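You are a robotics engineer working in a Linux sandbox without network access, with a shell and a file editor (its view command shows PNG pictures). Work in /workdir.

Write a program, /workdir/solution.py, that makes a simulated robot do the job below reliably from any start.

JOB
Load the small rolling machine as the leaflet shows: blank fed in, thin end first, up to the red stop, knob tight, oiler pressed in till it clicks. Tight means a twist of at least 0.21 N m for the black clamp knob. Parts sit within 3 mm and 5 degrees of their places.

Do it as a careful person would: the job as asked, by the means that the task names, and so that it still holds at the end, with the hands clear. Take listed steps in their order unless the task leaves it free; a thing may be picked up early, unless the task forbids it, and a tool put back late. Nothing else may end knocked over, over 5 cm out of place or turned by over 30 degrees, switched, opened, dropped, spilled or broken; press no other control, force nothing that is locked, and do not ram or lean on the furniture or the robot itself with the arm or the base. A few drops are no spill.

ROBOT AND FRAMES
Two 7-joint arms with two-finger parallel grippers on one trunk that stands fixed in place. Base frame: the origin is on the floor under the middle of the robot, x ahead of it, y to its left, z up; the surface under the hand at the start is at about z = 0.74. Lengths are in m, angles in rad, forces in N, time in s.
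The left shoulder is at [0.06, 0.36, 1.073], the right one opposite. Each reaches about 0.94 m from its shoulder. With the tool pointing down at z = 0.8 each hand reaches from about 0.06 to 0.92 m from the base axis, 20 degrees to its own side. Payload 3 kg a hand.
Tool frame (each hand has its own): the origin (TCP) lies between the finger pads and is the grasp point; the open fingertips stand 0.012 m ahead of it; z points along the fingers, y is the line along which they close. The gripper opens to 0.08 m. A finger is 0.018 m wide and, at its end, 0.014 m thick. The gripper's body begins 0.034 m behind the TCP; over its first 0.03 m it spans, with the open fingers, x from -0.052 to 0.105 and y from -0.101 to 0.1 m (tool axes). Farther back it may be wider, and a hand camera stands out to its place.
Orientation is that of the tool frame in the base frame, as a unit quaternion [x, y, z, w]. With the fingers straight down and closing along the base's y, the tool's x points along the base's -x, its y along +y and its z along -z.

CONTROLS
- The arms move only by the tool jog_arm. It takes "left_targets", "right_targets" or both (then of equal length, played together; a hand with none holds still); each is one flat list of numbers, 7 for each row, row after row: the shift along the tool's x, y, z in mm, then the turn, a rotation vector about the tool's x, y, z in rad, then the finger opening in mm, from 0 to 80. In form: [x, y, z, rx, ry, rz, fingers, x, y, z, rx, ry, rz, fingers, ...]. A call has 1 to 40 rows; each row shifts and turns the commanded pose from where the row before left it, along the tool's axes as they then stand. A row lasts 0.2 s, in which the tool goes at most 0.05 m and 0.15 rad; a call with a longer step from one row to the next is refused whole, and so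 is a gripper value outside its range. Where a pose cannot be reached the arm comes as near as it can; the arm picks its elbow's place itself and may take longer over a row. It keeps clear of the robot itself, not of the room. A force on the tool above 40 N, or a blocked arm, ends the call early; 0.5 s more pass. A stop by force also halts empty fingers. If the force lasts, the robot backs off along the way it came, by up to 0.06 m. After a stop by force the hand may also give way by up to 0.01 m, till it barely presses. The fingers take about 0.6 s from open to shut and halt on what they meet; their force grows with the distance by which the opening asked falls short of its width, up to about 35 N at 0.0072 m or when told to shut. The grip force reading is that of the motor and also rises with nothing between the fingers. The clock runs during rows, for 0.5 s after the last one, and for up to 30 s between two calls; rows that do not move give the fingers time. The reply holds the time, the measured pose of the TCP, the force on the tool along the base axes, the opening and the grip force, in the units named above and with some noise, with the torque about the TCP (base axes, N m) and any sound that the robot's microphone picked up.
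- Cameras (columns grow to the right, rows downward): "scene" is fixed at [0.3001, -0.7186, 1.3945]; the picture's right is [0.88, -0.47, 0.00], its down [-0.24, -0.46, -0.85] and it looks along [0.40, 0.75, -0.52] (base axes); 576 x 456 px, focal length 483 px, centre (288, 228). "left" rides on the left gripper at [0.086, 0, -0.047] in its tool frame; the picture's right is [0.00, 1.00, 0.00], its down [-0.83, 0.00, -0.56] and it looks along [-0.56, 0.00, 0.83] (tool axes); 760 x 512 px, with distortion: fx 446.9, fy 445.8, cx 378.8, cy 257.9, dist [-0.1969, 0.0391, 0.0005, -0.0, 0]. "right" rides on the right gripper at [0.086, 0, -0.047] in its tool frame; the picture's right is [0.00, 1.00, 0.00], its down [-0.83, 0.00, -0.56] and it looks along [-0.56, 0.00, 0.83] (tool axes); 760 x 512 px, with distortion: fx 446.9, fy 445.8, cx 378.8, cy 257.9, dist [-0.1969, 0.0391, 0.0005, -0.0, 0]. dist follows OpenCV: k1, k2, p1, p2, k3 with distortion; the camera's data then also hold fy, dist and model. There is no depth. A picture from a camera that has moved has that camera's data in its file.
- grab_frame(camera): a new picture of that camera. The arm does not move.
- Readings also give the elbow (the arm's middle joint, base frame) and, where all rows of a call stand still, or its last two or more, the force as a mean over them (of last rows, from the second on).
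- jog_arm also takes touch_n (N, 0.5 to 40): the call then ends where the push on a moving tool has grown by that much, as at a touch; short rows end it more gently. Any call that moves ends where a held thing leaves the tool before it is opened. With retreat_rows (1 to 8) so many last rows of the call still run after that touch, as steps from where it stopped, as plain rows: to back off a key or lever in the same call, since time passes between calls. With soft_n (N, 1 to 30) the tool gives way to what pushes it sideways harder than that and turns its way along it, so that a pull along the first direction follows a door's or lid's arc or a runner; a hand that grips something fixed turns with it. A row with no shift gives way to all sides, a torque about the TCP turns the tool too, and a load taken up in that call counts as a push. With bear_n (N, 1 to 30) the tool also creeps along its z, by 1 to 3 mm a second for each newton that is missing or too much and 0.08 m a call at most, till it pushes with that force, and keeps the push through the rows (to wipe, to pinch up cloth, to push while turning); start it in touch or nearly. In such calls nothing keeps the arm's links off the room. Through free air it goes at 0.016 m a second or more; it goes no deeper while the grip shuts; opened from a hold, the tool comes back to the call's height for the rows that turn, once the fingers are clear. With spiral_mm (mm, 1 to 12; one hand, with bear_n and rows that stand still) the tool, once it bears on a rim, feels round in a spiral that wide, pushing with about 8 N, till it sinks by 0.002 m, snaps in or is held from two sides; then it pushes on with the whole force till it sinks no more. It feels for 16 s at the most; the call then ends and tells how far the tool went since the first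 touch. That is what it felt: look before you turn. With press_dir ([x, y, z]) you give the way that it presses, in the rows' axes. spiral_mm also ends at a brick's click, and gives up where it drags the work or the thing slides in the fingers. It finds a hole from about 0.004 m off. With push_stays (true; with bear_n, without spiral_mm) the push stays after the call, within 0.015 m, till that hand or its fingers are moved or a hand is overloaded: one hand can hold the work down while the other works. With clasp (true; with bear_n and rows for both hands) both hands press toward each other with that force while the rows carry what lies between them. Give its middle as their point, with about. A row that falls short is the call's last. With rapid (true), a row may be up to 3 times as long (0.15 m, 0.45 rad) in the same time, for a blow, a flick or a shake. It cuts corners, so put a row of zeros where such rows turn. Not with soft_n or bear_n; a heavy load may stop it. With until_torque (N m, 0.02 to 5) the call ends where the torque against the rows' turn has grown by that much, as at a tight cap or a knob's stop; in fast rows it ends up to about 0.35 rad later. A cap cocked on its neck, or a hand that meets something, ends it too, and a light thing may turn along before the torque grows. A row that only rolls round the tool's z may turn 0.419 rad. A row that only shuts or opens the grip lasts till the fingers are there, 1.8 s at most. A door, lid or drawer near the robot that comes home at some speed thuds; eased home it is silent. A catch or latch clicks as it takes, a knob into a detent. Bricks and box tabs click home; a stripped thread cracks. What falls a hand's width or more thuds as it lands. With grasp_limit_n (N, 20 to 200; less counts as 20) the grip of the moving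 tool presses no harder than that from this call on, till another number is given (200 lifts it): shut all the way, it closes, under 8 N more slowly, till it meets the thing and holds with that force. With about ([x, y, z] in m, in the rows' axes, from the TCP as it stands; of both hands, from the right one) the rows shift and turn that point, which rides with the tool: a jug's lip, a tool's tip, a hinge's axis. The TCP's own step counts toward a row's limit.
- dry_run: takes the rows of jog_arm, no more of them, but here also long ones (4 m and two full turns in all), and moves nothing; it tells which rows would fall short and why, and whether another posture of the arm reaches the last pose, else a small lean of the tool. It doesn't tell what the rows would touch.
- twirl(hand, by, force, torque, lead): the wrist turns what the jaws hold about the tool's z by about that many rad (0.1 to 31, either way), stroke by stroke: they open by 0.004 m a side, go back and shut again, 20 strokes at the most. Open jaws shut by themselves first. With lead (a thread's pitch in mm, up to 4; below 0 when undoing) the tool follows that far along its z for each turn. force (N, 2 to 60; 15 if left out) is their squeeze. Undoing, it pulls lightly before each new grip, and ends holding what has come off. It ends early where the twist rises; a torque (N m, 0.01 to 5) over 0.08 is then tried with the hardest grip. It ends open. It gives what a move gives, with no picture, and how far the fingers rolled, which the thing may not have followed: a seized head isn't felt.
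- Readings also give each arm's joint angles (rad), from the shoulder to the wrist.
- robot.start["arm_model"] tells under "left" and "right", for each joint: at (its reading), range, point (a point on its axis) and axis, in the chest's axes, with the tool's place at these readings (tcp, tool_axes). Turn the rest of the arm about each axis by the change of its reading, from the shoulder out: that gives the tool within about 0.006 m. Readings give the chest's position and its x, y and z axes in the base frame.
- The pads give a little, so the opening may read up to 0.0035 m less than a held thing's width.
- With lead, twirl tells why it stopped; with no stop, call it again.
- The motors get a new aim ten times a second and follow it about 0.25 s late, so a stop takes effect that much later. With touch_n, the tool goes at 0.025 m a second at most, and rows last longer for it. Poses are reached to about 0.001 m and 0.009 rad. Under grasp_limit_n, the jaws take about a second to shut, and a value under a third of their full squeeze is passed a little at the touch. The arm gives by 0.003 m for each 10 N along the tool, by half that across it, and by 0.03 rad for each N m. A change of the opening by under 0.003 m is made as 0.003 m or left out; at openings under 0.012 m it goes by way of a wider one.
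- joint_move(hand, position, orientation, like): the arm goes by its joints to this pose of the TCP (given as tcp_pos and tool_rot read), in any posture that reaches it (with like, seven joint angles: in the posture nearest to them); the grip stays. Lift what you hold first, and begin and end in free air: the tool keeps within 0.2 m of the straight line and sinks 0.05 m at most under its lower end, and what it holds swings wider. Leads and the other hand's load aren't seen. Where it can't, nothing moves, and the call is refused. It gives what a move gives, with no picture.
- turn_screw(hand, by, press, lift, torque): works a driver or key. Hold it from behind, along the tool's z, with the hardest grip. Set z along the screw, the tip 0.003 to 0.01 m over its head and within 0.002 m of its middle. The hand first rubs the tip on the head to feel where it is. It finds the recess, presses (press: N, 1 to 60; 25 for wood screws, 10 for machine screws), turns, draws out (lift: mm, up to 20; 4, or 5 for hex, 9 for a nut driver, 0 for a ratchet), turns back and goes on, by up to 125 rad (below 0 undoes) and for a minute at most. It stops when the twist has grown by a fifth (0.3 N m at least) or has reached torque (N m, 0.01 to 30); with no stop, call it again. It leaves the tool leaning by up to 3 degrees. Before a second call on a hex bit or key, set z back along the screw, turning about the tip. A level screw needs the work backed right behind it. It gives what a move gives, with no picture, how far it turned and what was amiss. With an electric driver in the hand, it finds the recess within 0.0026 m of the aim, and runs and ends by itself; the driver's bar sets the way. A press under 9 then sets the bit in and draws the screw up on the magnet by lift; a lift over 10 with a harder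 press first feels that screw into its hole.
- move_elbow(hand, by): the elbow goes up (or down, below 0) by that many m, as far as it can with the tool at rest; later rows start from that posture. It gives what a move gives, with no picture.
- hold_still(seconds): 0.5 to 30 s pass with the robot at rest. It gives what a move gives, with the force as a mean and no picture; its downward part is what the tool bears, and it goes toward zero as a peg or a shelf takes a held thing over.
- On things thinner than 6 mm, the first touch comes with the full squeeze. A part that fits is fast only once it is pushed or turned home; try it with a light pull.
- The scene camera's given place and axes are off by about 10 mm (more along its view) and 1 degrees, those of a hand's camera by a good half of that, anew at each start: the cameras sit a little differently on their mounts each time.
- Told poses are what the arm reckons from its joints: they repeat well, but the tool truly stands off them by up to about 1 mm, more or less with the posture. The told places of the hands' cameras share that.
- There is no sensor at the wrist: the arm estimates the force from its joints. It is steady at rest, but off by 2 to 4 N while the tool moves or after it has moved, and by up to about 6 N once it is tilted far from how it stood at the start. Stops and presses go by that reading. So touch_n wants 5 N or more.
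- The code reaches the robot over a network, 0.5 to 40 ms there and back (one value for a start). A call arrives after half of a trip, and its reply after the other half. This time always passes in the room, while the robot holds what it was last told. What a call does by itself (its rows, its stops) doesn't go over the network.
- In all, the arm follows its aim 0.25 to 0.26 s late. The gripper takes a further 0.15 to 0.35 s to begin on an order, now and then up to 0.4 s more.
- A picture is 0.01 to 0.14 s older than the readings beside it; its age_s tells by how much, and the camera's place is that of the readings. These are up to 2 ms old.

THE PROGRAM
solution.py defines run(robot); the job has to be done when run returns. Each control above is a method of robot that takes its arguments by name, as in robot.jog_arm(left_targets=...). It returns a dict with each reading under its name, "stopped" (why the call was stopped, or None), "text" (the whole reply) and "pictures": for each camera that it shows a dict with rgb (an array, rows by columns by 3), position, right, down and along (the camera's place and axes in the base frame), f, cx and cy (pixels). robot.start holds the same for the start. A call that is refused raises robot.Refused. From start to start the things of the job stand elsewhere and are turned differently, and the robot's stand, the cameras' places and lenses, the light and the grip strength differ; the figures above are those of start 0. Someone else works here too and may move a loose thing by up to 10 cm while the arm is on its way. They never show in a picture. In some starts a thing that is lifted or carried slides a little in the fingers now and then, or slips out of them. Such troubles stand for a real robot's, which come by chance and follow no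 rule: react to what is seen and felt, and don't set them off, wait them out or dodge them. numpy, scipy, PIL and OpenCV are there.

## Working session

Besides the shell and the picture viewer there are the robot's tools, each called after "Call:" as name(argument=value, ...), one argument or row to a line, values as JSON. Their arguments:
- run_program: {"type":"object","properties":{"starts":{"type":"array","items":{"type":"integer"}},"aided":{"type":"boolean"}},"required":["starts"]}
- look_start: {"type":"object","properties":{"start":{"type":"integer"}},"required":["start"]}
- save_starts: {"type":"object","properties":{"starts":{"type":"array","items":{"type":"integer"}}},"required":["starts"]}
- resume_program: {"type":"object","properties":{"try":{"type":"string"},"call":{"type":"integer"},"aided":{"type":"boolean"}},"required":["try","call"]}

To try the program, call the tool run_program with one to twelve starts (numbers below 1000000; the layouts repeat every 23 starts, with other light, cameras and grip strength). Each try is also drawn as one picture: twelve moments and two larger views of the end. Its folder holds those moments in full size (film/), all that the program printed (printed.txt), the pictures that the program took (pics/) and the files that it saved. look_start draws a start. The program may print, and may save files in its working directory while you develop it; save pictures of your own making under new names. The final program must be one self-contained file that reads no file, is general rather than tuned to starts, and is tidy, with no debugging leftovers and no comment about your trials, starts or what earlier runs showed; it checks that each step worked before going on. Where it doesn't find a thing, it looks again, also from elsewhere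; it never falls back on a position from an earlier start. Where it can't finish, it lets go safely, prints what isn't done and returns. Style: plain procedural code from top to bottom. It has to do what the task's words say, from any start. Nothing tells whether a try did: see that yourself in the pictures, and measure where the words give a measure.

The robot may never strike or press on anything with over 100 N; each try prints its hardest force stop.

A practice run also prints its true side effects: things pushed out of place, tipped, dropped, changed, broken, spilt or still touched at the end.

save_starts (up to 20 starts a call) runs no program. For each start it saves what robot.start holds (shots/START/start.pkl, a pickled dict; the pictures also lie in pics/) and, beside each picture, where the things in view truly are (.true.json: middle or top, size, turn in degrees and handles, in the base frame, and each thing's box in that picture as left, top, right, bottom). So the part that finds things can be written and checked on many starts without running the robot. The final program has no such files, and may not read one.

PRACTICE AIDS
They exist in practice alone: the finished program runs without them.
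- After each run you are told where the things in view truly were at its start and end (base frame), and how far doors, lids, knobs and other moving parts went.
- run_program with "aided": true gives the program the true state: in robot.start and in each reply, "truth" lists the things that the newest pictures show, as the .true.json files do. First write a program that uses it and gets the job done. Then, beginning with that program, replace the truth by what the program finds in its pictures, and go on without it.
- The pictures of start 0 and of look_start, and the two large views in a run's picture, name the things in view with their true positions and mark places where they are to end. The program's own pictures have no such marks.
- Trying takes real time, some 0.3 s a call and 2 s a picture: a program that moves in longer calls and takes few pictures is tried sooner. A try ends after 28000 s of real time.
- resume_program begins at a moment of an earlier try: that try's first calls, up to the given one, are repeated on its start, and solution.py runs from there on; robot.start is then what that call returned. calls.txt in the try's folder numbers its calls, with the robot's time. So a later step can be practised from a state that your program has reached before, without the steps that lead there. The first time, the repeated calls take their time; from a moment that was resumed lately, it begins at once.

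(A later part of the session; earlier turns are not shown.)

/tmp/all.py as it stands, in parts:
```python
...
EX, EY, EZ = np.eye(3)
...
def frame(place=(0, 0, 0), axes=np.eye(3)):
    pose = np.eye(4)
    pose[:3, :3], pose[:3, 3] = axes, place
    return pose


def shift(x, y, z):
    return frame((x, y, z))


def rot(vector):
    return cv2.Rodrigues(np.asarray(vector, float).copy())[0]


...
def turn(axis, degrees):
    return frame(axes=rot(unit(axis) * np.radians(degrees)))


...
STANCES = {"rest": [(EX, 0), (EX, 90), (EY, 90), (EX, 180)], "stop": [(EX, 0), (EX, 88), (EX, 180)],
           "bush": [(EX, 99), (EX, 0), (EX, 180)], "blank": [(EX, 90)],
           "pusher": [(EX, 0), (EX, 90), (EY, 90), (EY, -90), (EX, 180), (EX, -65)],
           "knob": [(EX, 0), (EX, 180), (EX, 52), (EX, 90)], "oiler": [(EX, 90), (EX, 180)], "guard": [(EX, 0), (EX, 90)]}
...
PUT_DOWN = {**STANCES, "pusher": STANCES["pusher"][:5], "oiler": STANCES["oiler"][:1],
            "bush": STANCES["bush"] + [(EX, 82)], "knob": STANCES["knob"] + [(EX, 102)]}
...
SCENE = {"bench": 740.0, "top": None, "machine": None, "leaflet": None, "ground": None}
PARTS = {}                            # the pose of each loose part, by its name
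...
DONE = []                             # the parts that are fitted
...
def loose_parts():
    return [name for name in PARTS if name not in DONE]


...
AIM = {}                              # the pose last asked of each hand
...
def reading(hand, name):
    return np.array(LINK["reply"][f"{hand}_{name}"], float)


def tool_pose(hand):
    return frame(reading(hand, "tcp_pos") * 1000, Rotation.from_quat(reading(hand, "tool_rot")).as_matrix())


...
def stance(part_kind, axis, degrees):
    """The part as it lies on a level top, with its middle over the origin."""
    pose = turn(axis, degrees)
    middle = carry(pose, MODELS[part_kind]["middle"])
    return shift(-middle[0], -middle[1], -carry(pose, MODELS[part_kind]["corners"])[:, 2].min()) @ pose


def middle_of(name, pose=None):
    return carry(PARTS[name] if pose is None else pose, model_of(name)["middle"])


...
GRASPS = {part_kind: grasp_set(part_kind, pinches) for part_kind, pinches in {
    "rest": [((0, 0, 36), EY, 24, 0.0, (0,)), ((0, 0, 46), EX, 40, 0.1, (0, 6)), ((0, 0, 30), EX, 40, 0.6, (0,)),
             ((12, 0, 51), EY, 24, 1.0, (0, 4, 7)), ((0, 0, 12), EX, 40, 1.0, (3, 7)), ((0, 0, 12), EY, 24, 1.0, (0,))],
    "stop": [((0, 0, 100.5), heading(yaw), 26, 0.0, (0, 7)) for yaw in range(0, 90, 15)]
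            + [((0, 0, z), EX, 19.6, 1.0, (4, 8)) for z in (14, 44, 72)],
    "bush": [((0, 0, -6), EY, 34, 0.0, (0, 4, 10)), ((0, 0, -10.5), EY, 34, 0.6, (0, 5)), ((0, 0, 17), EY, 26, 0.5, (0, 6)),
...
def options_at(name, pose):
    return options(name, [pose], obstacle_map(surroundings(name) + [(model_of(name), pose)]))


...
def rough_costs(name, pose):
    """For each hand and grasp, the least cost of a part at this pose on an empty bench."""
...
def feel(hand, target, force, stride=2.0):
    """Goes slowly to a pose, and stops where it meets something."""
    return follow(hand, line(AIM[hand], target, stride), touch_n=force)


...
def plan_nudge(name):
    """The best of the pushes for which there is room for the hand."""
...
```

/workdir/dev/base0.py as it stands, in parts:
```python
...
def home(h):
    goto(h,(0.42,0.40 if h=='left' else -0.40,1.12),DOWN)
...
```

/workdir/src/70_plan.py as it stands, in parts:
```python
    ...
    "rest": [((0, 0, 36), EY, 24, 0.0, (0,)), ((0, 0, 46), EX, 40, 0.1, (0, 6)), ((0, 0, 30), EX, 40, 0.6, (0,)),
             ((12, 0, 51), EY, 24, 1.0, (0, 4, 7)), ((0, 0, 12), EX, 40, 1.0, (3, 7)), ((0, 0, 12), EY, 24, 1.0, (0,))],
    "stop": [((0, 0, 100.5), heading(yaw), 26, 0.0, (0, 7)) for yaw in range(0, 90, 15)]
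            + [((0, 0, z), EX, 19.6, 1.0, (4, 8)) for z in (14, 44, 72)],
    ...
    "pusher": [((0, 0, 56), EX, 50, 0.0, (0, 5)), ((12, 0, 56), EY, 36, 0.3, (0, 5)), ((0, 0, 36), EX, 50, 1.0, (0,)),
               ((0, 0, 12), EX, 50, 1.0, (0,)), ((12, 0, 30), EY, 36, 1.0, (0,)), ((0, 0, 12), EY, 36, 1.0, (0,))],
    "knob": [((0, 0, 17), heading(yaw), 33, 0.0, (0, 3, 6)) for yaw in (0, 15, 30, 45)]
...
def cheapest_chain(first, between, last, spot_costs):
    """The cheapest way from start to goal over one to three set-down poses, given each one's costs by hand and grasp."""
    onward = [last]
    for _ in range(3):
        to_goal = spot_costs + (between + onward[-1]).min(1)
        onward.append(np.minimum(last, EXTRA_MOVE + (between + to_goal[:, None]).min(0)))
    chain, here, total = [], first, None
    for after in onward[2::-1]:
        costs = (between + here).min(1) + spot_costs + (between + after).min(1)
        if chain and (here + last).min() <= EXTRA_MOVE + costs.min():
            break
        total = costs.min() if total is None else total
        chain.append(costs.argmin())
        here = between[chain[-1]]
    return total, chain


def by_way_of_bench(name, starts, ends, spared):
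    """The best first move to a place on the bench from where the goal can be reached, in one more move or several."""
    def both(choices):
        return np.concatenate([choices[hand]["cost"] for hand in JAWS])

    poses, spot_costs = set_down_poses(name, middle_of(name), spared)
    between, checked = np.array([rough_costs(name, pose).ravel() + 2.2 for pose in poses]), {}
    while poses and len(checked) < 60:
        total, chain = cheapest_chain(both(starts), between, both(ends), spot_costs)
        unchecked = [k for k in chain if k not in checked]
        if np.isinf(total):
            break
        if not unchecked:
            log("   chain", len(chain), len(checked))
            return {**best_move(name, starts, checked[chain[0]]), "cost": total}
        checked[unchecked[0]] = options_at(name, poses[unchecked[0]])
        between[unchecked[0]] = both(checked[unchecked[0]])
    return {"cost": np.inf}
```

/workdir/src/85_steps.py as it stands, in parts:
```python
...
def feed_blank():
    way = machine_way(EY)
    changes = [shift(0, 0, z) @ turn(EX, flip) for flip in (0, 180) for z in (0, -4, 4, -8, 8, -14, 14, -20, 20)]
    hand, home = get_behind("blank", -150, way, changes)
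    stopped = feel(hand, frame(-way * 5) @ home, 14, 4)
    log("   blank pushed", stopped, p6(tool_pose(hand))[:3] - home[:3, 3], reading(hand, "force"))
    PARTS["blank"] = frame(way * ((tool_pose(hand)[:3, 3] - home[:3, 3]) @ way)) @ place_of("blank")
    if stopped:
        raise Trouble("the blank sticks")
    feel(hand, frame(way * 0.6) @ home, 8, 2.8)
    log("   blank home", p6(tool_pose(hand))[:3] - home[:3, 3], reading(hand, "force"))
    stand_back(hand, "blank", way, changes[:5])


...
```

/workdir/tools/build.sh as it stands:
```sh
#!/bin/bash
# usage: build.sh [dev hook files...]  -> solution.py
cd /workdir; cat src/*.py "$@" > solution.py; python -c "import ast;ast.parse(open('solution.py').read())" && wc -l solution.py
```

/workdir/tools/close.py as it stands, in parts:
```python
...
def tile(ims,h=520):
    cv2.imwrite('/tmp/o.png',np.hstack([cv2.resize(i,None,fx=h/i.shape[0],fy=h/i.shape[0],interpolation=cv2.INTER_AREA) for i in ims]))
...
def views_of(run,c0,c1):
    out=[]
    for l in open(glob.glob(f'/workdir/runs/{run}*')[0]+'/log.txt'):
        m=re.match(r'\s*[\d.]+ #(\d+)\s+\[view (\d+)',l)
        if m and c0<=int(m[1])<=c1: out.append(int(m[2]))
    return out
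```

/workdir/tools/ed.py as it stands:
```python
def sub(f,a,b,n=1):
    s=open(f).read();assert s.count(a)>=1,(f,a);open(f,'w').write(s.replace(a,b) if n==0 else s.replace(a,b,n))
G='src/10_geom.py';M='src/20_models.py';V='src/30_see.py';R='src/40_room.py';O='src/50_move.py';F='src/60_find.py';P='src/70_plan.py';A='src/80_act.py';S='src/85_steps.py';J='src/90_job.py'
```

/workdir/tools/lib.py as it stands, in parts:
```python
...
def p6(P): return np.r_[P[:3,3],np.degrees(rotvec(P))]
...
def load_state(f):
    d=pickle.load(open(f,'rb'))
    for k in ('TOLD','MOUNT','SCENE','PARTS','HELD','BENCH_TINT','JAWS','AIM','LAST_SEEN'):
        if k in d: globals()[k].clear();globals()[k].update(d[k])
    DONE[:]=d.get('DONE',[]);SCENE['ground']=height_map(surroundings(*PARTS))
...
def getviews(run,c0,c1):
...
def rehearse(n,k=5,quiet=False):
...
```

```bash
cd /workdir; python - <<'E'
exec(open('tools/ed.py').read())
sub(P,'''((0, 0, 12), EX, 50, 1.0, (0,)), ((12, 0, 30), EY, 36, 1.0, (0,)), ((0, 0, 12), EY, 36, 1.0, (0,))],''','''((0, 0, 12), EX, 50, 1.0, (0,)), ((0, 0, 12), EY, 36, 1.0, (0,)), *[((x, 0, 30), EY, 36, 1.0, (0,)) for x in (-15, 12)]],''')
E
cat > /tmp/a.py <<'E'
exec(open('/workdir/tools/close.py').read())
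name='pusher'
print(len(GRASPS[name]['poses']))
load_state('/workdir/runs/065_start120/s583.pkl')
PARTS['pusher']=frame((565.64,372.15,765.44),rot(np.radians([4.77,89.89,-4.75])))
print(rehearse(name,7))
rng=np.random.default_rng(1)
for lie in STANCES[name]:
  for spot in ((590,440),(620,-20),(900,-150)):
    load_state('/workdir/runs/065_start120/s583.pkl')
    PARTS[name]=shift(*spot,SCENE['bench'])@turn(EZ,rng.uniform(0,360))@stance(name,*lie)
    print(lie,spot,rehearse(name,7),flush=True)
E
timeout 560 python /tmp/a.py
```

```text
336
 push(pusher,[13. 15.  0.],2.7) 20s push(pusher,[-8. -6.  0.],1.9) 21s push(pusher,[6. 8. 0.],2.7) 16s push(pusher,[-8. -6.  0.],1.9) 17s push(pusher,[6. 8. 0.],2.7) 13s push(pusher,[-8. -6.  0.],1.9) 14s push(pusher,[6. 8. 0.],2.7) 17s
(array([1., 0., 0.]), 0) (590, 440)  put_in(pusher l 11.1 lean 30>30 tilt 0) 3s
(array([1., 0., 0.]), 0) (620, -20)  put_in(pusher r 4.0 lean 20>20 tilt 0) 1s
(array([1., 0., 0.]), 0) (900, -150)  set_down(pusher r 19.5 lean 40>40 tilt 0) 4s put_in(pusher r 5.0 lean 10>10 tilt 0) 1s
(array([1., 0., 0.]), 90) (590, 440)  set_down(pusher l 17.9 lean 50>40 tilt 0) 2s put_in(pusher l 10.7 lean 30>30 tilt 0) 3s
(array([1., 0., 0.]), 90) (620, -20)  set_down(pusher l 14.5 lean 40>50 tilt 0) 4s put_in(pusher r 4.0 lean 20>20 tilt 0) 1s
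(array([1., 0., 0.]), 90) (900, -150)  set_down(guard r 12.5 lean 10>10 tilt 0) 4s !!the pusher can neither be taken nor pushed
(array([0., 1., 0.]), 90) (590, 440)  push(pusher,[18. 30.  0.],2.3) 18s push(pusher,[5. 9. 0.],2.3) 20s push(pusher,[-9. -3.  0.],1.5) 29s push(pusher,[ 9. -3.  0.],2.7) 28s push(pusher,[-9. -3.  0.],1.5) 25s push(pusher,[ 9. -3.  0.],2.7) 29s push(pusher,[-9. -3.  0.],1.5) 23s
```

```bash
cd /workdir; cat > /tmp/a.py <<'E'
exec(open('/workdir/tools/close.py').read())
name='pusher';G=GRASPS[name]
load_state('/workdir/runs/065_start120/s583.pkl')
res={}
for lie in PUT_DOWN[name]:
    c=[];r=[]
    for yaw in range(0,360,60):
        pose=shift(640,490,SCENE['bench'])@turn(EZ,yaw)@stance(name,*lie)
        c.append(options_at(name,pose)['left']['cost']);r.append(rough_costs(name,pose)[0])
    res[str(lie)]=np.min(c,0),np.min(r,0)
print(list(res))
for k in range(len(G['poses'])):
    row=[v[0][k] for v in res.values()];rr=[v[1][k] for v in res.values()]
    P=G['poses'][k]
    if np.isfinite(rr).sum()>=2 and P[:3,1].sum()>0 and abs(P[1,1])>.5: print(P[:3,3].round(),P[:3,2].round(2),np.round(row,1),np.round(rr,1))
E
timeout 560 python /tmp/a.py
```

```text
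['(array([1., 0., 0.]), 0)', '(array([1., 0., 0.]), 90)', '(array([0., 1., 0.]), 90)', '(array([0., 1., 0.]), -90)', '(array([1., 0., 0.]), 180)']
[ 9.  0. 60.] [ 0.64  0.   -0.77] [4.4 inf inf inf inf] [1.7 inf 2.4 inf inf]
[16.  0. 59.] [-0.77  0.   -0.64] [4.6 inf inf 3.3 inf] [2.4 inf inf 1.7 inf]
[12.  0. 56.] [-0.87  0.   -0.5 ] [9.7 inf inf 2.5 inf] [3.1 inf inf 0.9 inf]
[16.  0. 58.] [-0.87  0.   -0.5 ] [6.  inf inf 2.8 inf] [3.3 inf inf 1.1 inf]
[ 0.  0. 12.] [0.87 0.   0.5 ] [inf inf 4.3 inf 6.8] [inf inf 1.2 inf 3.4]
[ 0.  0. 12.] [-0.77  0.    0.64] [inf inf inf 4.9 4.7] [inf inf inf 1.8 2.5]
[ 0.  0. 12.] [-0.64  0.    0.77] [inf inf inf 4.9 4.8] [inf inf inf 2.5 1.8]
[-15.   0.  30.] [0.77 0.   0.64] [inf inf 5.  inf 5.7] [inf inf 1.8 inf 2.5]
[-15.   0.  30.] [0.87 0.   0.5 ] [inf inf 3.9 inf 6.4] [inf inf 1.2 inf 3.4]
[-15.   0.  30.] [ 0.64  0.   -0.77] [inf inf inf inf inf] [1.8 inf 2.5 inf inf]
[12.  0. 30.] [-0.77  0.   -0.64] [12.8  inf  inf  4.8  inf] [2.5 inf inf 1.8 inf]
[12.  0. 30.] [-0.87  0.   -0.5 ] [10.9  inf  inf  2.9  inf] [3.4 inf inf 1.2 inf]
[12.  0. 30.] [-0.64  0.    0.77] [inf inf inf 7.3 4.8] [inf inf inf 2.5 1.8]
[12.  0. 30.] [-0.5   0.    0.87] [inf inf inf 8.5 inf] [inf inf inf 3.4 1.2]
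```

```bash
cd /workdir; cp /tmp/src_bak12/70_plan.py src/70_plan.py; python - <<'E'
exec(open('tools/ed.py').read())
sub(P,'''        checked[unchecked[0]] = options_at(name, poses[unchecked[0]])
        between[unchecked[0]] = both(checked[unchecked[0]])
''','''        k = unchecked[0]
        checked[k] = options_at(name, poses[k])
        alike = [j for j, pose in enumerate(poses) if j not in checked and pose[2, :3] @ poses[k][2, :3] > 0.999]
        between[alike] += 4 * (np.isinf(both(checked[k])) & np.isfinite(between[k]))    # such grasps may fail there too
        between[k] = both(checked[k])
''')
E
cat > /tmp/a.py <<'E'
exec(open('/workdir/tools/close.py').read())
name='pusher'
load_state('/workdir/runs/065_start120/s583.pkl')
PARTS['pusher']=frame((565.64,372.15,765.44),rot(np.radians([4.77,89.89,-4.75])))
print(rehearse(name,6))
rng=np.random.default_rng(1)
for lie in STANCES[name][2:]:
  for spot in ((590,440),(620,-20)):
    load_state('/workdir/runs/065_start120/s583.pkl')
    PARTS[name]=shift(*spot,SCENE['bench'])@turn(EZ,rng.uniform(0,360))@stance(name,*lie)
    print(lie,spot,rehearse(name,6),flush=True)
E
timeout 560 python /tmp/a.py
```

```text
 set_down(pusher l 64.3 lean 30>60 tilt 180) 11s set_down(pusher l 37.1 lean 60>30 tilt 90) 3s set_down(pusher l 18.8 lean 50>40 tilt 0) 2s put_in(pusher l 11.1 lean 30>30 tilt 0) 2s
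(array([0., 1., 0.]), 90) (590, 440)  push(pusher,[22. 27.  0.],1.5) 13s push(pusher,[6. 8. 0.],1.5) 13s push(pusher,[ 2. 10.  0.],1.5) 10s push(pusher,[ 2. 10.  0.],1.5) 6s push(pusher,[ 2. 10.  0.],1.5) 7s set_down(pusher l 61.4 lean 40>50 tilt 180) 5s
(array([0., 1., 0.]), 90) (620, -20)  set_down(pusher r 50.4 lean 50>40 tilt 180) 5s set_down(pusher r 33.7 lean 40>50 tilt 90) 2s set_down(pusher r 14.3 lean 40>50 tilt 0) 1s put_in(pusher r 5.1 lean 10>10 tilt 0) 1s
(array([0., 1., 0.]), -90) (590, 440)  set_down(pusher l 18.9 lean 50>40 tilt 0) 2s put_in(pusher l 11.1 lean 30>30 tilt 0) 2s
(array([0., 1., 0.]), -90) (620, -20)  set_down(pusher r 11.5 lean 50>40 tilt 0) 1s put_in(pusher r 4.0 lean 20>20 tilt 0) 1s
(array([1., 0., 0.]), 180) (590, 440)  set_down(pusher l 40.7 lean 50>40 tilt 90) 2s set_down(pusher l 22.1 lean 40>50 tilt 0) 2s put_in(pusher l 11.6 lean 30>30 tilt 0) 1s
(array([1., 0., 0.]), 180) (620, -20)  set_down(pusher r 41.0 lean 60>30 tilt 90) 3s set_down(pusher r 24.2 lean 0>0 tilt 90) 2s set_down(pusher r 12.0 lean 50>40 tilt 0) 1s put_in(pusher r 4.0 lean 20>20 tilt 0) 1s
(array([1., 0., 0.]), -65) (590, 440)  set_down(pusher l 22.4 lean 5>60 tilt 0) 2s put_in(pusher l 14.4 lean 30>30 tilt 0) 1s
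(array([1., 0., 0.]), -65) (620, -20)  put_in(pusher r 7.8 lean 25>40 tilt 0) 1s
```

```bash
cd /workdir; python - <<'E'
exec(open('tools/ed.py').read())
sub(P,'over one to three set-down poses','over one to four set-down poses')
sub(P,'for after in onward[2::-1]:','for after in reversed(onward):')
E
grep -n "range(3)" src/70_plan.py
cat > /tmp/a.py <<'E'
exec(open('/workdir/tools/close.py').read())
name='pusher'
rng=np.random.default_rng(1)
for lie in STANCES[name][2:3]:
  for spot in ((590,440),(620,-20),(590,440)):
    load_state('/workdir/runs/065_start120/s583.pkl')
    PARTS[name]=shift(*spot,SCENE['bench'])@turn(EZ,rng.uniform(0,360))@stance(name,*lie)
    print(lie,spot,rehearse(name,6),flush=True)
E
timeout 300 python /tmp/a.py;  grep -nE "#(2[3-9][0-9]) " runs/065_start118/log.txt | grep -E "=====|plan|find|TROUBLE|TORT|chain" | cut -c1-150 | head -30
```

```text
206:    for _ in range(3):
(array([0., 1., 0.]), 90) (590, 440)  set_down(pusher l 73.4 lean 0>0 tilt 90) 11s set_down(pusher l 65.1 lean 40>50 tilt 180) 6s set_down(pusher l 47.4 lean 40>50 tilt 90) 4s set_down(pusher l 31.7 lean 0>0 tilt 90) 4s set_down(pusher l 19.1 lean 50>40 tilt 0) 3s put_in(pusher l 10.7 lean 30>30 tilt 0) 1s
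(array([0., 1., 0.]), 90) (620, -20)  set_down(pusher r 50.4 lean 50>40 tilt 180) 5s set_down(pusher r 33.7 lean 40>50 tilt 90) 3s set_down(pusher r 14.3 lean 40>50 tilt 0) 2s put_in(pusher r 5.1 lean 10>10 tilt 0) 1s
(array([0., 1., 0.]), 90) (590, 440)  set_down(pusher l 65.4 lean 40>50 tilt 180) 3s set_down(pusher l 47.4 lean 40>50 tilt 90) 2s set_down(pusher l 31.7 lean 0>0 tilt 90) 2s set_down(pusher l 19.1 lean 50>40 tilt 0) 1s put_in(pusher l 10.7 lean 30>30 tilt 0) 1s
253: 633.4 #239    find rear rest 0.72 321 [ 731.02 -308.21  761.5   -42.8   107.04  112.47]
254: 633.4 #239    push plan_push 3.7 [-0.77  0.64  0.  ] 20 inf
255: 633.4 #239    push plan_push 3.2 [-1.  0.  0.] 10 inf
256: 633.4 #239    push plan_push 3.1 [-0.98  0.17  0.  ] 10 inf
257: 633.4 #239    push plan_push 3.0 [-0.98 -0.17  0.  ] 10 6.2
258: 633.4 #239    push plan_push 3.0 [-0.94  0.34  0.  ] 10 inf
259: 633.4 #239    push plan_push 2.8 [-0.94 -0.34  0.  ] 10 7.2
260: 633.4 #239    push plan_push 2.8 [-0.87  0.5   0.  ] 10 inf
261: 633.4 #239    push plan_push 2.8 [-0.64  0.77  0.  ] 20 inf
262: 633.4 #239    push plan_push 2.7 [-0.77 -0.64  0.  ] 20 inf
263: 633.4 #239    push plan_push 2.5 [-0.87 -0.5   0.  ] 10 5.3
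264: 633.4 #239    push plan_push 2.4 [-0.77  0.64  0.  ] 10 inf
265: 633.4 #239    push plan_push 2.1 [-0.77 -0.64  0.  ] 10 inf
266: 633.4 #239    push plan_push 2.0 [-0.64  0.77  0.  ] 10 inf
267: 633.4 #239    push plan_push 1.9 [-0.64 -0.77  0.  ] 20 inf
268: 633.4 #239    push plan_push 1.8 [-0.5   0.87  0.  ] 20 3.4
269: 633.4 #239    push plan_push 1.7 [-0.64 -0.77  0.  ] 10 inf
270: 633.4 #239    push plan_push 1.5 [-0.5   0.87  0.  ] 10 3.4
271: 633.4 #239    push plan_push 1.2 [-0.5  -0.87  0.  ] 10 4.7
272: 633.4 #239    push plan_push 0.9 [-0.34  0.94  0.  ] 10 3.9
273: 633.4 #239    push plan_push 0.7 [-0.34  0.94  0.  ] 20 3.9
274: 633.4 #239    push plan_push 0.6 [-0.34 -0.94  0.  ] 10 4.5
275: 633.4 #239    push plan_push 0.4 [-0.34 -0.94  0.  ] 20 4.5
276: 670.1 #244 TROUBLE the rear rest has not got to its place
277: 670.1 #244 ===== rear rest call 244
285: 683.5 #252    find rear rest 0.70 330 [ 729.07 -299.05  752.14    0.09 -127.24 -127.25]
286: 683.5 #252    push plan_push 1.7 [-0.5  -0.87  0.  ] 10 inf
287: 683.5 #252    push plan_push 1.1 [-0.34 -0.94  0.  ] 10 inf
288: 683.5 #252    push plan_push 1.0 [-0.5   0.87  0.  ] 10 inf
289: 683.5 #252    push plan_push 0.6 [-0.17 -0.98  0.  ] 10 inf
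```

```bash
cd /workdir; cat > /tmp/a.py <<'E'
exec(open('/workdir/tools/close.py').read())
vs=getviews('065_start118',245,252)
def log(*a): print(*a)
name='rear rest'
PARTS[name]=frame((729.07,-299.05,752.14),rot(np.radians([0.09,-127.24,-127.25])))
print(SCENE['machine'][:3,3],{n:middle_of(n).round() for n in loose_parts()},DONE)
try: print(plan_nudge(name)['shift'])
except Trouble as e: print(e)
tile([v['rgb'].clip(0,255).astype(np.uint8)[:,:,::-1] for v in vs[:3]],400)
E
python /tmp/a.py | cut -c1-120 | awk 'NR<4||NR%3==0'
```

```text
[ 785.18 -199.96  740.06] {'pusher': array([ 614., -383.,  774.]), 'stop': array([753.,  47., 796.]), 'guard': array([ 8
   push plan_push 1.7 [-0.5  -0.87  0.  ] 10 inf
   push plan_push 1.1 [-0.34 -0.94  0.  ] 10 inf
   push plan_push 0.3 [-0.34  0.94  0.  ] 10 inf
   push plan_push -0.2 [-0.17  0.98  0.  ] 10 7.6
   push plan_push -0.9 [0. 1. 0.] 10 3.3
   push plan_push -1.6 [-0.17  0.98  0.  ] 20 7.6
   push plan_push -2.0 [0.34 0.94 0.  ] 10 12.3
```

View /tmp/o.png

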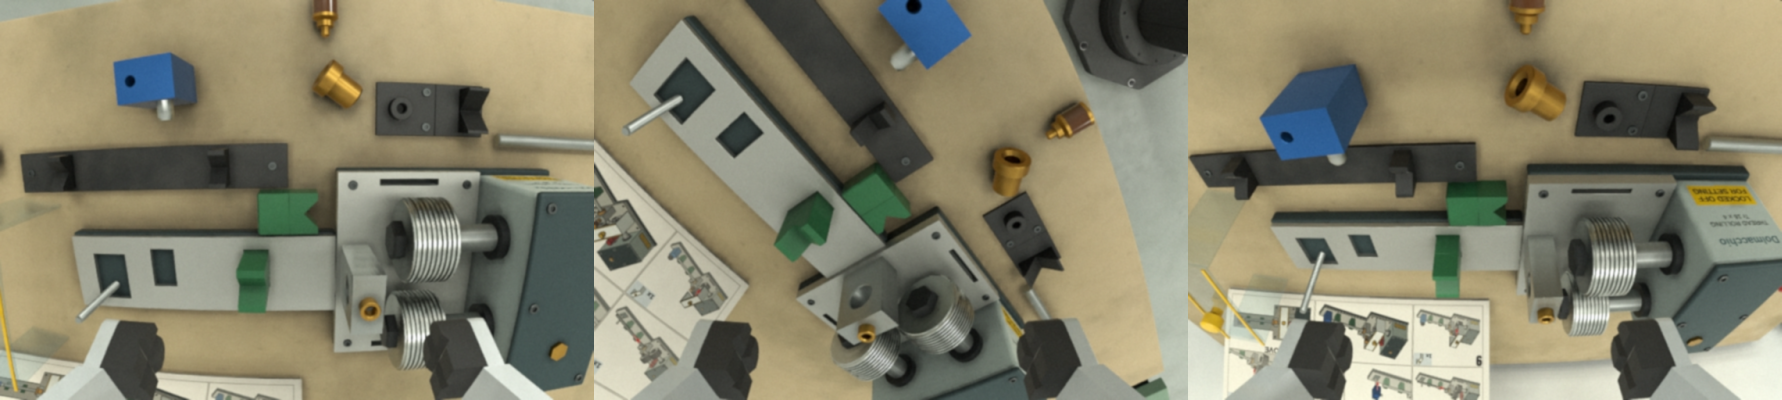

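```bash
cd /workdir; python - <<'E'
exec(open('tools/ed.py').read())
sub(P,'''((0, 0, 12), EY, 24, 1.0, (0,))],
    "stop"''','''((0, 0, 12), EY, 24, 1.0, (0,)),
             ((0, 0, 26.5), EZ, 53, 3.0, (4, 8))],
    "stop"''')
E
cat > /tmp/a.py <<'E'
exec(open('/workdir/tools/close.py').read())
name='rear rest';print(len(GRASPS['rest']['poses']),(GRASPS['rest']['widths']==53).sum())
for y,fl in ((-281,0),(-281,180),(-300,0),(-340,0),(-340,180),(-420,0),(-500,180)):
    load_state('/workdir/runs/065_start118/s244.pkl')
    PARTS[name]=shift(729,y,SCENE['bench'])@turn(EZ,fl)@stance('rest',EX,90)@turn(EZ,0)
    print(y,fl,middle_of(name),PARTS[name][:3,2],rehearse(name,5),flush=True)
load_state('/workdir/runs/065_start118/s244.pkl')
PARTS[name]=frame((729.07,-299.05,752.14),rot(np.radians([0.09,-127.24,-127.25])));print(middle_of(name),rehearse(name,5))
E
timeout 500 python /tmp/a.py
```

```text
566 20
-281 0 [ 729.   -281.    752.01] [ 0. -1.  0.]  push(rear rest,[ 0. 10.  0.],3.2) 6s push(rear rest,[ 0. 10.  0.],3.2) 6s push(rear rest,[ 0. 10.  0.],3.2) 5s !!the rear rest can neither be taken nor pushed
-281 180 [ 729.   -281.    752.01] [0. 1. 0.]  set_down(rear rest r 38.4 lean 20>20 tilt 90) 3s set_down(rear rest r 11.5 lean 30>60 tilt 0) 2s put_in(rear rest r 2.6 lean 0>0 tilt 0) 1s
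-300 0 [ 729.   -300.    752.01] [ 0. -1.  0.]  set_down(rear rest r 34.1 lean 10>10 tilt 90) 2s set_down(rear rest l 16.5 lean 40>50 tilt 0) 2s put_in(rear rest r 3.6 lean 0>0 tilt 0) 1s
-340 0 [ 729.   -340.    752.01] [ 0. -1.  0.]  set_down(rear rest r 34.5 lean 10>10 tilt 90) 2s set_down(rear rest l 17.0 lean 30>60 tilt 0) 2s put_in(rear rest r 3.6 lean 0>0 tilt 0) 1s
-340 180 [ 729.   -340.    752.01] [0. 1. 0.]  set_down(rear rest r 36.0 lean 0>0 tilt 90) 2s set_down(rear rest l 17.0 lean 30>60 tilt 0) 2s put_in(rear rest r 3.6 lean 0>0 tilt 0) 1s
-420 0 [ 729.   -420.    752.01] [ 0. -1.  0.]  set_down(rear rest r 33.9 lean 10>10 tilt 90) 3s set_down(rear rest r 14.7 lean 30>60 tilt 0) 2s put_in(rear rest r 2.6 lean 0>0 tilt 0) 1s
-500 180 [ 729.   -500.    752.01] [0. 1. 0.]  !!the rear rest can neither be taken nor pushed
[ 729.03 -270.55  752.14]  push(rear rest,[ 0. 10.  0.],3.3) 3s push(rear rest,[ 0. 10.  0.],3.3) 3s !!the rear rest can neither be taken nor pushed
```

```bash
cd /workdir; grep -E "=====|plan |find|TROUBLE|TORT|chain" runs/065_start118/log.txt | grep -vE "push plan" | awk '{c=substr($2,2)+0; if (c>160 && c<260) print}' | cut -c1-150; cat dev/hook_r.py; echo "065_start117 268 pusher" > dev/resume.txt; tools/build.sh dev/hook_log.py dev/hook_r.py
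```

```text
 381.6 #164    find blank 0.73 681 [ 685.34 -420.09  766.4     0.04 -127.26 -127.26]
 381.6 #164    chain 1 2
 381.6 #164    plan rear rest via None blank None direct inf detour 8.5
 479.2 #200    find rear rest 0.74 361 [ 721.03 -315.07  762.15  -62.6    78.41   78.68]
 527.3 #213    find rear rest 0.72 350 [ 717.66 -306.15  762.72  -59.78   81.61   80.9 ]
 579.7 #226    find rear rest 0.70 339 [ 719.31 -307.52  763.28  -60.15   85.79   91.95]
 633.4 #239    find rear rest 0.72 321 [ 731.02 -308.21  761.5   -42.8   107.04  112.47]
 670.1 #244 TROUBLE the rear rest has not got to its place
 670.1 #244 ===== rear rest call 244
 683.5 #252    find rear rest 0.70 330 [ 729.07 -299.05  752.14    0.09 -127.24 -127.25]


def run(robot):
    run_, call, *last = open("/workdir/dev/resume.txt").read().split(None, 2)
    restore(robot, glob_(run_, "s%03d.pkl" % int(call)), int(call))
    global mark_
    mark0 = mark_
    def mark_(what):
        mark0(what)
        if last and what == last[0].strip():
            raise KeyboardInterrupt
    try:
        load_machine()
    except KeyboardInterrupt:
        print("reached", last)
2664 solution.py
```

Call:
resume_program(
  try="065_start117",
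  call=268,
)

```text
start 117: the program ran to its end; ended at 632 s after 42 calls; force stops 0; side effects: none; picture: runs/066_start117/film.png
truly, at the start (base frame, m): green vee rest middle [0.61, 0.149, 0.769], turned -47.0 degrees; green vee rest middle [0.642, 0.072, 0.769], turned 26.0 degrees; red depth stop middle [0.621, 0.384, 0.796], turned -75.0 degrees; bronze guide bush middle [0.581, 0.234, 0.756], turned -99.0 degrees; short steel blank middle [0.685, -0.02, 0.766], turned -90.0 degrees; blue pusher block middle [0.597, -0.025, 0.774], turned 55.0 degrees; clear die guard middle [0.834, -0.305, 0.803], turned -6.0 degrees; black clamp knob middle [0.547, 0.102, 0.752], turned -96.0 degrees; brass drip oiler middle [0.556, 0.311, 0.752], turned -109.0 degrees
truly, at the end (base frame, m): green vee rest middle [0.785, 0.099, 0.785], turned -90.0 degrees; green vee rest middle [0.785, 0.003, 0.785], turned 90.0 degrees; red depth stop middle [0.785, 0.29, 0.812], turned 1.0 degrees; bronze guide bush middle [0.785, 0.187, 0.81], turned -90.0 degrees; short steel blank middle [0.785, 0.129, 0.81], turned -90.0 degrees; blue pusher block middle [0.597, -0.025, 0.774], turned 55.0 degrees; clear die guard middle [0.834, -0.305, 0.803], turned -6.0 degrees; black clamp knob middle [0.547, 0.102, 0.752], turned -96.0 degrees; brass drip oiler middle [0.556, 0.311, 0.752], turned -109.0 degrees; leaflet middle [1.051, -0.055, 0.873], turned -102.0 degrees
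reached ['pusher\n']
```

```bash
cd /workdir; cut -c1-150 runs/066_start117/log.txt | grep -v view | head -40; echo "065_start120 409 pusher" > dev/resume.txt
```

```text
 532.7 #268 ===== blank call 268
 546.5 #276    find blank 0.61 500 [791.56 -60.19 792.73 -71.32  -7.6    2.01]
 546.5 #276    plan blank via None blank right direct 7.5 detour inf
 581.8 #278    again blank 0.80 [791.5  -58.83 792.7  -71.32  -7.6    2.01] [1.36 0.01]
 584.2 #280    again blank 0.74 [791.51 -59.51 792.9  -71.32  -7.6    2.01] [0.71 0.01]
 588.2 #283    down None [-0.39  0.63  0.68 -0.27  0.06 -0.33] [-1.5  0.2  1.4]
 589.6 #284    grip 13.5 14 24.3 [-1.3  0.1  1.5]
 593.1 #287    in hand blank False 0.84 [ 0.1   0.01 -0.58  0.01  0.01 -0.1 ]
 595.8 #289    in hand blank True 0.73 [ 0.08 -0.02 -0.44  0.02  0.01 -0.13]
 595.8 #289    machine [ 0.22 -0.2   1.25] [-0.    0.01 -0.03]
 595.8 #289    off [26.71  0.5 ]
 599.3 #293    in hand blank True 0.83 [ 0.    0.01 -0.    0.01  0.   -0.03]
 599.3 #293    machine [ 0.11 -0.15  0.51] [0.01 0.02 0.02]
 599.3 #293    off [1.29 0.09]
 602.0 #294    left at [0.77 0.74 0.73 0.1  0.2  0.1 ] [-1.6  0.6  0.4]
 607.6 #299    watch blank 0.85 [   0.27    0.41 -114.91    0.21    0.19   -0.01]
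 607.6 #299 ===== finish blank call 299
 612.4 #301    watch blank 0.72 [   0.42    0.71 -120.11    0.22    0.18    0.  ]
 626.0 #305    blank pushed None [ 0.74 -4.19 -0.51] [-0.1 -1.  -0.2]
 627.1 #306    blank home [ 0.84  1.81 -0.41] [-1.6 -2.1  0.5]
 631.7 #310    watch blank 0.81 [-0.45 -0.    1.29 -0.01 -0.14 -0.  ]
 631.7 #310 ===== pusher call 310
```

Call:
resume_program(
  try="065_start120",
  call=409,
)

```text
start 120: the program ran to its end; ended at 986 s after 105 calls; force stops 0; side effects: none; picture: runs/067_start120/film.png
truly, at the start (base frame, m): green vee rest middle [0.57, 0.213, 0.769], turned 169.0 degrees; green vee rest middle [0.616, 0.013, 0.769], turned 101.0 degrees; red depth stop middle [0.764, 0.469, 0.796], turned -123.0 degrees; bronze guide bush middle [0.578, 0.356, 0.756], turned 145.0 degrees; short steel blank middle [0.685, -0.02, 0.766], turned -90.0 degrees; blue pusher block middle [0.668, -0.23, 0.774], turned 98.0 degrees; clear die guard middle [0.815, -0.273, 0.803], turned 98.0 degrees; black clamp knob middle [0.87, -0.113, 0.752], turned -81.0 degrees; brass drip oiler middle [0.609, -0.151, 0.752], turned -17.0 degrees
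truly, at the end (base frame, m): green vee rest middle [0.785, 0.099, 0.785], turned 90.0 degrees; green vee rest middle [0.785, 0.002, 0.785], turned 90.0 degrees; red depth stop middle [0.785, 0.288, 0.812], turned -90.0 degrees; bronze guide bush middle [0.785, 0.187, 0.81], turned -90.0 degrees; short steel blank middle [0.785, 0.126, 0.81], turned -90.0 degrees; blue pusher block middle [0.668, -0.23, 0.774], turned 98.0 degrees; clear die guard middle [0.815, -0.273, 0.803], turned 98.0 degrees; black clamp knob middle [0.87, -0.113, 0.752], turned -81.0 degrees; brass drip oiler middle [0.609, -0.151, 0.752], turned -17.0 degrees; leaflet middle [1.087, 0.006, 0.873], turned -95.0 degrees
blank: the rear rest has been knocked out of its place
reached ['pusher\n']
```

```bash
cd /workdir; cut -c1-150 runs/067_start120/log.txt | grep -v view | tail -12; grep -hE "blank home|watch blank" runs/06[23]*/log.txt | awk '/blank home/{h=$0;getline;print substr(h,14,80), " || ", substr($0,14,90)}'; ls runs/067_start120 | head -20
```

```text
 947.6 #492    off [29.09  0.35]
 950.9 #496    in hand blank True 0.85 [-0.03  0.07 -0.18 -0.   -0.01 -0.01]
 950.9 #496    machine [0.7  0.39 1.03] [-0.   -0.01  0.02]
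 950.9 #496    off [0.29 0.27]
 953.6 #497    left at [-0.88 -0.66  0.23  0.32 -0.2  -0.01] [0.1 0.3 0.1]
 958.8 #502    watch blank 0.77 [   0.09   -0.03 -123.27    0.24   -0.06    0.  ]
 958.8 #502 ===== finish blank call 502
 967.1 #505    watch blank 0.65 [   0.62    0.29 -122.39    0.24   -0.1     0.  ]
 980.2 #509    blank pushed None [ 0.95 -5.85  0.45] [ 0.3 -1.3  1.3]
 981.4 #510    blank home [ 0.95 -1.15  0.65] [ 2.  -2.1  1.8]
 986.1 #514    watch blank 0.71 [ 0.09  0.19 -1.57  0.   -0.2   0.  ]
 986.1 #514 ===== pusher call 514
  blank home [-0.21 -0.54  0.11] [-0.2 -0.7  1.9]  ||    watch blank 0.72 [-0.01  0.03 -0.92  0.    0.04 -0.  ]
  blank home [-0.42  1.84  0.01] [ 1.3 -2.2  2.3]  ||    watch blank 0.64 [ 0.07  0.53  1.25  0.   -0.19 -0.  ]
  blank home [0.4  1.55 0.66] [-1.4 -2.6  1.4]  ||    watch blank 0.78 [-0.13  0.73  1.22  0.   -0.12  0.  ]
  blank home [ 0.02  1.56 -0.33] [ 0.7 -1.5  1. ]  ||    watch blank 0.76 [-0.06  0.03  0.9  -0.   -0.19  0.  ]
  blank home [-0.53  1.04 -0.76] [ 1.1 -2.5  1.1]  ||    watch blank 0.76 [ 0.04  0.21  0.57 -0.   -0.2  -0.  ]
  blank home [ 1.   -0.71 -0.48] [-0.1 -0.7  0.8]  ||    watch blank 0.82 [ 0.06  0.06 -1.28  0.   -0.1  -0.  ]
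  blank home [-0.17 -0.55  0.93] [ 0.3 -1.4  1.4]  ||    watch blank 0.85 [-0.4   0.11 -0.81 -0.   -0.31  0.  ]
  blank home [-0.23  0.92  1.32] [ 0.3 -3.3  0.8]  ||    watch blank 0.73 [-0.2   0.21  0.04 -0.   -0.2   0.  ]
  blank home [-0.3   0.69  0.94] [ 0.5 -3.3  2.3]  ||    watch blank 0.72 [-0.12  0.04  0.73 -0.   -0.06 -0.  ]
  blank home [-0.47 -0.58  0.02] [ 0.  -4.2  1.1]  ||    watch blank 0.77 [-0.12 -0.03 -1.26  0.   -0.22 -0.  ]
  blank home [ 0.12  0.63 -0.5 ] [1.2 0.2 2.3]  ||    watch blank 0.79 [ 0.26  0.45 -0.1   0.01 -0.1  -0.  ]
  blank home [ 0.65  0.07 -0.39] [ 0.8 -3.   1.3]  ||    watch blank 0.80 [-0.03  0.15 -0.41  0.   -0.04  0.  ]
  blank home [0.67 0.51 0.89] [-0.9 -1.8 -0.4]  ||    watch blank 0.64 [-0.64 -0.43  0.01 -0.01 -0.23  0.  ]
  blank home [-0.18  1.24  0.28] [ 0.6 -0.2 -1.8]  ||    watch blank 0.81 [-0.33  0.19  0.4  -0.   -0.21  0.  ]
  blank home [-1.14  1.65 -0.19] [ 0.9 -2.9  0. ]  ||    watch blank 0.82 [-0.14 -0.22  1.04 -0.01 -0.05 -0.01]
  blank home [ 0.48 -0.88 -0.97] [ 0.7 -1.7  1.6]  ||    watch blank 0.75 [-0.3   0.11 -1.5   0.   -0.1  -0.  ]
calls.txt
film
film.png
joints.txt
log.txt
pics
printed.txt
s409.pkl
s427.pkl
s478.pkl
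s502.pkl
s514.pkl
solution.py
v000.pkl
v001.pkl
v002.pkl
v003.pkl
v004.pkl
v005.pkl
v006.pkl
```

```bash
cd /workdir; cat src/50_move.py
```

```text
# ---------------------------------------------------------------- moving and looking

LINK = {}                             # the robot and its newest readings
JAWS = {"left": 80.0, "right": 80.0}  # the opening last asked of each hand
AIM = {}                              # the pose last asked of each hand
HEARD = []                            # what the microphone has picked up
OTHER = {"left": "right", "right": "left"}


class Trouble(Exception):
    """A step did not go as it should."""


class OutOfReach(Trouble):
    """An arm came to one of its limits."""


def order(control, **arguments):
    try:
        LINK["reply"] = getattr(LINK["robot"], control)(**arguments)
    except LINK["robot"].Refused as refusal:
        raise Trouble(f"{control} was refused: {refusal}")
    HEARD.append(str(LINK["reply"].get("heard", "")))
    return LINK["reply"]


def reading(hand, name):
    return np.array(LINK["reply"][f"{hand}_{name}"], float)


def tool_pose(hand):
    return frame(reading(hand, "tcp_pos") * 1000, Rotation.from_quat(reading(hand, "tool_rot")).as_matrix())


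def width(hand):
    return float(reading(hand, "grip_width")) * 1000


def follow(hand, poses, still=0, **options):
    """Leads the tool through the poses, and tells why it was stopped, if it was."""
    path = [AIM[hand]] + list(poses)
    steps = [inv(a) @ b for a, b in zip(path, poses)] + [np.eye(4)] * still
    rows = np.array([[*step[:3, 3], *rotvec(step), JAWS[hand]] for step in steps])
    AIM[hand] = path[-1]
    for first in range(0, len(rows), 40):
        reply = order("jog_arm", **{f"{hand}_targets": rows[first:first + 40].ravel().tolist()}, **options)
        if "row's line" in reply["text"]:
            on_line = [pose for a, b in zip(path, poses) for pose in [a] + line(a, b, 0.1, 0.002)]
            AIM[hand] = min(on_line, key=lambda pose, now=tool_pose(hand): np.hypot(*miss(pose, now)))
        elif reply["stopped"] or "out of reach" in reply["text"]:
            AIM[hand] = tool_pose(hand)
        else:
            continue
        break
    if hand in HELD and (width(hand) < 4 or "left the tool" in reply["text"]):
        name = HELD.pop(hand)[0]
        LAST_SEEN[name] = tool_pose(hand)[:3, 3]
        raise Trouble(f"the {name} has slipped out of the fingers")
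    return reply["stopped"]


def set_jaws(hand, opening):
    JAWS[hand] = float(np.clip(opening, 0, 80))
    follow(hand, [], still=2)


def miss(a, b):
    """How far two poses lie apart, in mm and in degrees."""
    return np.linalg.norm(a[:3, 3] - b[:3, 3]), np.degrees(np.linalg.norm(rotvec(inv(a) @ b)))


def move(hand, poses, still=0):
    """A move through free air, which has to arrive."""
    stopped = follow(hand, poses, still)
    distance, angle = miss(tool_pose(hand), poses[-1])
    if stopped:
        raise Trouble(f"the {hand} hand was stopped on its way: {stopped}")
    if distance > 12 or angle > 5:
        raise OutOfReach(f"the {hand} hand cannot get there")
    now, aim = tool_pose(hand), AIM[hand]     # the arm rounds its aim; a larger gap is an error in the note of it
    gap, twist = now[:3, 3] - aim[:3, 3], rotvec(now @ inv(aim))
    AIM[hand] = frame(now[:3, 3] - gap.clip(-0.6, 0.6), rot(-twist.clip(-0.006, 0.006)) @ now[:3, :3])


def load_points(hand):
    """Points on the fingers and on what they hold, in the tool's frame."""
    points = finger_points(max(width(hand), JAWS[hand]))
    if hand in HELD:
        name, in_hand = HELD[hand]
        points = np.vstack([points, carry(in_hand, skin(model_of(name)["solids"], 8.0))])
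    return points


def lift_needed(hand, tools, gap, margin, lowest=0.0):
    """By how much each tool pose must be raised to keep all that goes with it the margin above what is within the gap."""
    points = np.concatenate([body_points(hand, tools), carry_all(tools, load_points(hand))], 1)
    floor = height_at(widened(height_map(surroundings()), gap), points) + margin
    return (np.maximum(floor, SCENE["bench"] + lowest) - points[..., 2]).max(1)


def lift_to_travel(hand, tools):
    return lift_needed(hand, tools, 20, CARRY_GAP) if hand in HELD else lift_needed(hand, tools, 20, 15, TRAVEL_Z)


def route(hand, start, end):
    """The way from one pose to another, which rises and sinks once to clear all that lies between them."""
    across = sweep(hand, start, end)
    for _ in range(3):
        heights = ndimage.maximum_filter1d(across[:, 2, 3] + lift_to_travel(hand, across), 7)
        if hand in HELD:
            heights[[0, -1]] = np.maximum(heights[[0, -1]], (start[2, 3], end[2, 3]))
        else:
            heights = np.maximum(heights.max(), across[:, 2, 3])
        across[:, 2, 3] = np.minimum(np.maximum.accumulate(heights), np.maximum.accumulate(heights[::-1])[::-1])
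        too_far = (posture(hand, across)["stretch"] - UPPER_ARM - FOREARM + 3).clip(0)
        if too_far.max() < 1:
            break
        inward = (SHOULDER[hand] - across[:, :3, 3]) * (1, 1, 0)
        across[:, :3, 3] += inward * (too_far / np.linalg.norm(inward, axis=1))[:, None]
    stations = [start, *across[::3], end]
    return [pose for a, b in zip(stations, stations[1:]) for pose in line(a, b, 48, 0.145)]


def unwind(hand):
    """Brings an arm that has come to a joint's end back to an easy posture, high over the bench."""
    place = np.array([620, SHOULDER[hand][1], SCENE["bench"] + 300])
    follow(hand, route(hand, AIM[hand], frame(place, AIM[hand][:3, :3])))
    if np.linalg.norm(tool_pose(hand)[:3, 3] - place) < 100:
        order("joint_move", hand=hand, position=(place / 1000).tolist(), orientation=[0.0, 1.0, 0.0, 0.0],
              like=[float(angle) for angle in LINK["robot"].start[f"{hand}_joint angles"]])
        AIM[hand] = tool_pose(hand)


def turned_over(hand):
    """Whether the shoulder has swung round, which leaves the elbow low and the joints there near their ends."""
    return (np.abs(reading(hand, "joint angles")[[0, 2]]) > (2.0, 1.4)).any()


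def go(hand, target):
    try:
        move(hand, route(hand, AIM[hand], target), still=1)
        cramped = turned_over(hand)
    except OutOfReach:
        cramped = True
    if cramped:
        log("   UNWIND", reading(hand, "joint angles"))
        unwind(hand)
        move(hand, route(hand, AIM[hand], target), still=1)


def park(hand):
    parking = shift(SHOULDER[hand][0] + 330, SHOULDER[hand][1] * 1.3, SCENE["bench"] + 330) @ DOWN
    if miss(tool_pose(hand), parking)[0] > 30:
        go(hand, parking)


def travel(hand, target):
    park(OTHER[hand])
    go(hand, target)


def snap(hand):
    picture = LINK["robot"].grab_frame(camera=hand)["pictures"][hand]
    return make_view(hand, picture, tool_pose(hand), width(hand))


CAMERA_IN_TOOL = shift(86, 0, -47) @ turn(EY, -34.2) @ turn(EZ, 90)


def viewpoints(target, azimuths, elevations, distance):
    """Tool poses whose camera looks at the target along each of these azimuths, down by each of these elevations."""
    return np.array([frame(target) @ turn(EZ, a) @ turn(EY, 90 + e) @ turn(EZ, 90) @ shift(0, 0, -distance)
                     @ inv(CAMERA_IN_TOOL) for a, e in zip(azimuths, elevations)])


def look_at(hand, target, azimuth, elevation, distance):
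    """A picture of the target, from as near to the wished side as the arm gets."""
    sideways, up = (g.ravel() for g in np.meshgrid(np.arange(-90, 91, 10), np.arange(-30, 21, 5)))
    tools = viewpoints(target, azimuth + sideways, elevation + up, distance)
    cost = strain(hand, tools) + (sideways / 25) ** 2 + (up / 10) ** 2
    cost[lift_to_travel(hand, tools) > 0] = np.inf
    if np.isinf(cost.min()):
        return []
    JAWS[hand] = 80.0
    travel(hand, tools[cost.argmin()])
    return [snap(hand)]


# For each hand: the point of the machine's frame to look at, the azimuth, the elevation and the distance.
SURVEY = {"right": [((-60, -330, 0), -60, 62, 400), ((-80, -320, 0), 0, 66, 400), ((-40, -220, 0), 75, 55, 390),
                    ((-10, -140, 20), 35, 78, 330), ((0, -100, 40), 5, 42, 300)],
          "left": [((-60, 180, 0), 55, 62, 400), ((-90, 170, 0), 0, 66, 400), ((-60, 110, 0), -75, 58, 400),
                   ((-20, -30, 20), -35, 78, 330), ((0, -60, 40), -5, 42, 300)]}
SWINGS = cycle([(0, 0), (25, 50), (-25, -50), (12, -25), (-12, 25)])


def survey():
    """Pictures of the whole bench; each survey is swung and shifted against the one before."""
    swing, aside = next(SWINGS)
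    return [view for hand, looks in SURVEY.items() for point, azimuth, *rest in looks
            for view in look_at(hand, carry(SCENE["machine"], point + aside * EY), azimuth + swing, *rest)]


def connect(robot):
    """Takes in the robot's stand; gives the pictures of the start."""
    LINK.update(robot=robot, reply=robot.start)
    chest = frame(np.array(robot.start["chest position"]) * 1000, np.array(robot.start["chest axes"], float).T)
    for hand in JAWS:
        AIM[hand] = tool_pose(hand)
        SHOULDER[hand] = carry(chest, np.array(robot.start["arm_model"][hand]["point"][1]) * 1000)
    return [make_view(hand, robot.start["pictures"][hand], tool_pose(hand), width(hand)) for hand in JAWS]
```

```bash
cd /workdir; python - <<'E'
exec(open('tools/ed.py').read())
sub(S,'''    feel(hand, frame(way * 0.6) @ home, 8, 2.8)
    log("   blank home", p6(tool_pose(hand))[:3] - home[:3, 3], reading(hand, "force"))
''','''    for _ in range(3):                # gently, since the stop gives way in its pocket
        short = (home - tool_pose(hand))[:3, 3] @ way
        if short > 0:
            feel(hand, frame(way * (short + 0.5)) @ AIM[hand], 8, 2.8)
            log("   blank home", p6(tool_pose(hand))[:3] - home[:3, 3], reading(hand, "force"))
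''')
E
cat > /tmp/a.py <<'E'
exec(open('/workdir/tools/close.py').read())
name='rear rest'
print(views_of('065_start118',200,200))
for c,p in ((200,(721.03,-315.07,762.15,-62.6,78.41,78.68)),(213,(717.66,-306.15,762.72,-59.78,81.61,80.9)),(226,(719.31,-307.52,763.28,-60.15,85.79,91.95)),(239,(731.02,-308.21,761.5,-42.8,107.04,112.47))):
    load_state('/workdir/runs/065_start118/s244.pkl')
    PARTS[name]=frame(p[:3],rot(np.radians(p[3:])));print(c,middle_of(name),PARTS[name][2,:3],rehearse(name,4))
E
timeout 500 python /tmp/a.py
```

```text
[65]
200 [ 721.04 -286.57  762.26] [-0.98  0.22  0.  ]  push(rear rest,[-13.  15.   0.],4.7) 2s set_down(rear rest r 22.3 lean 16>10 tilt 90) 2s put_in(rear rest r 12.1 lean 50>40 tilt 0) 2s
213 [ 718.07 -277.65  762.77] [-0.96  0.29  0.  ]  push(rear rest,[-13.  15.   0.],4.6) 2s set_down(rear rest r 22.0 lean 19>10 tilt 90) 2s put_in(rear rest r 12.1 lean 50>40 tilt 0) 2s
226 [ 716.45 -279.16  763.46] [-0.9   0.43  0.01]  push(rear rest,[-10.  -2.   0.],3.5) 3s push(rear rest,[9. 3. 0.],2.2) 3s push(rear rest,[-9. -3.  0.],4.1) 3s push(rear rest,[9. 3. 0.],2.2) 3s
239 [ 726.88 -280.01  761.59] [-0.58  0.82  0.  ]  set_down(rear rest r 35.2 lean 25>10 tilt 90) 2s set_down(rear rest l 16.5 lean 40>50 tilt 0) 2s put_in(rear rest r 3.6 lean 0>0 tilt 0) 1s
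```

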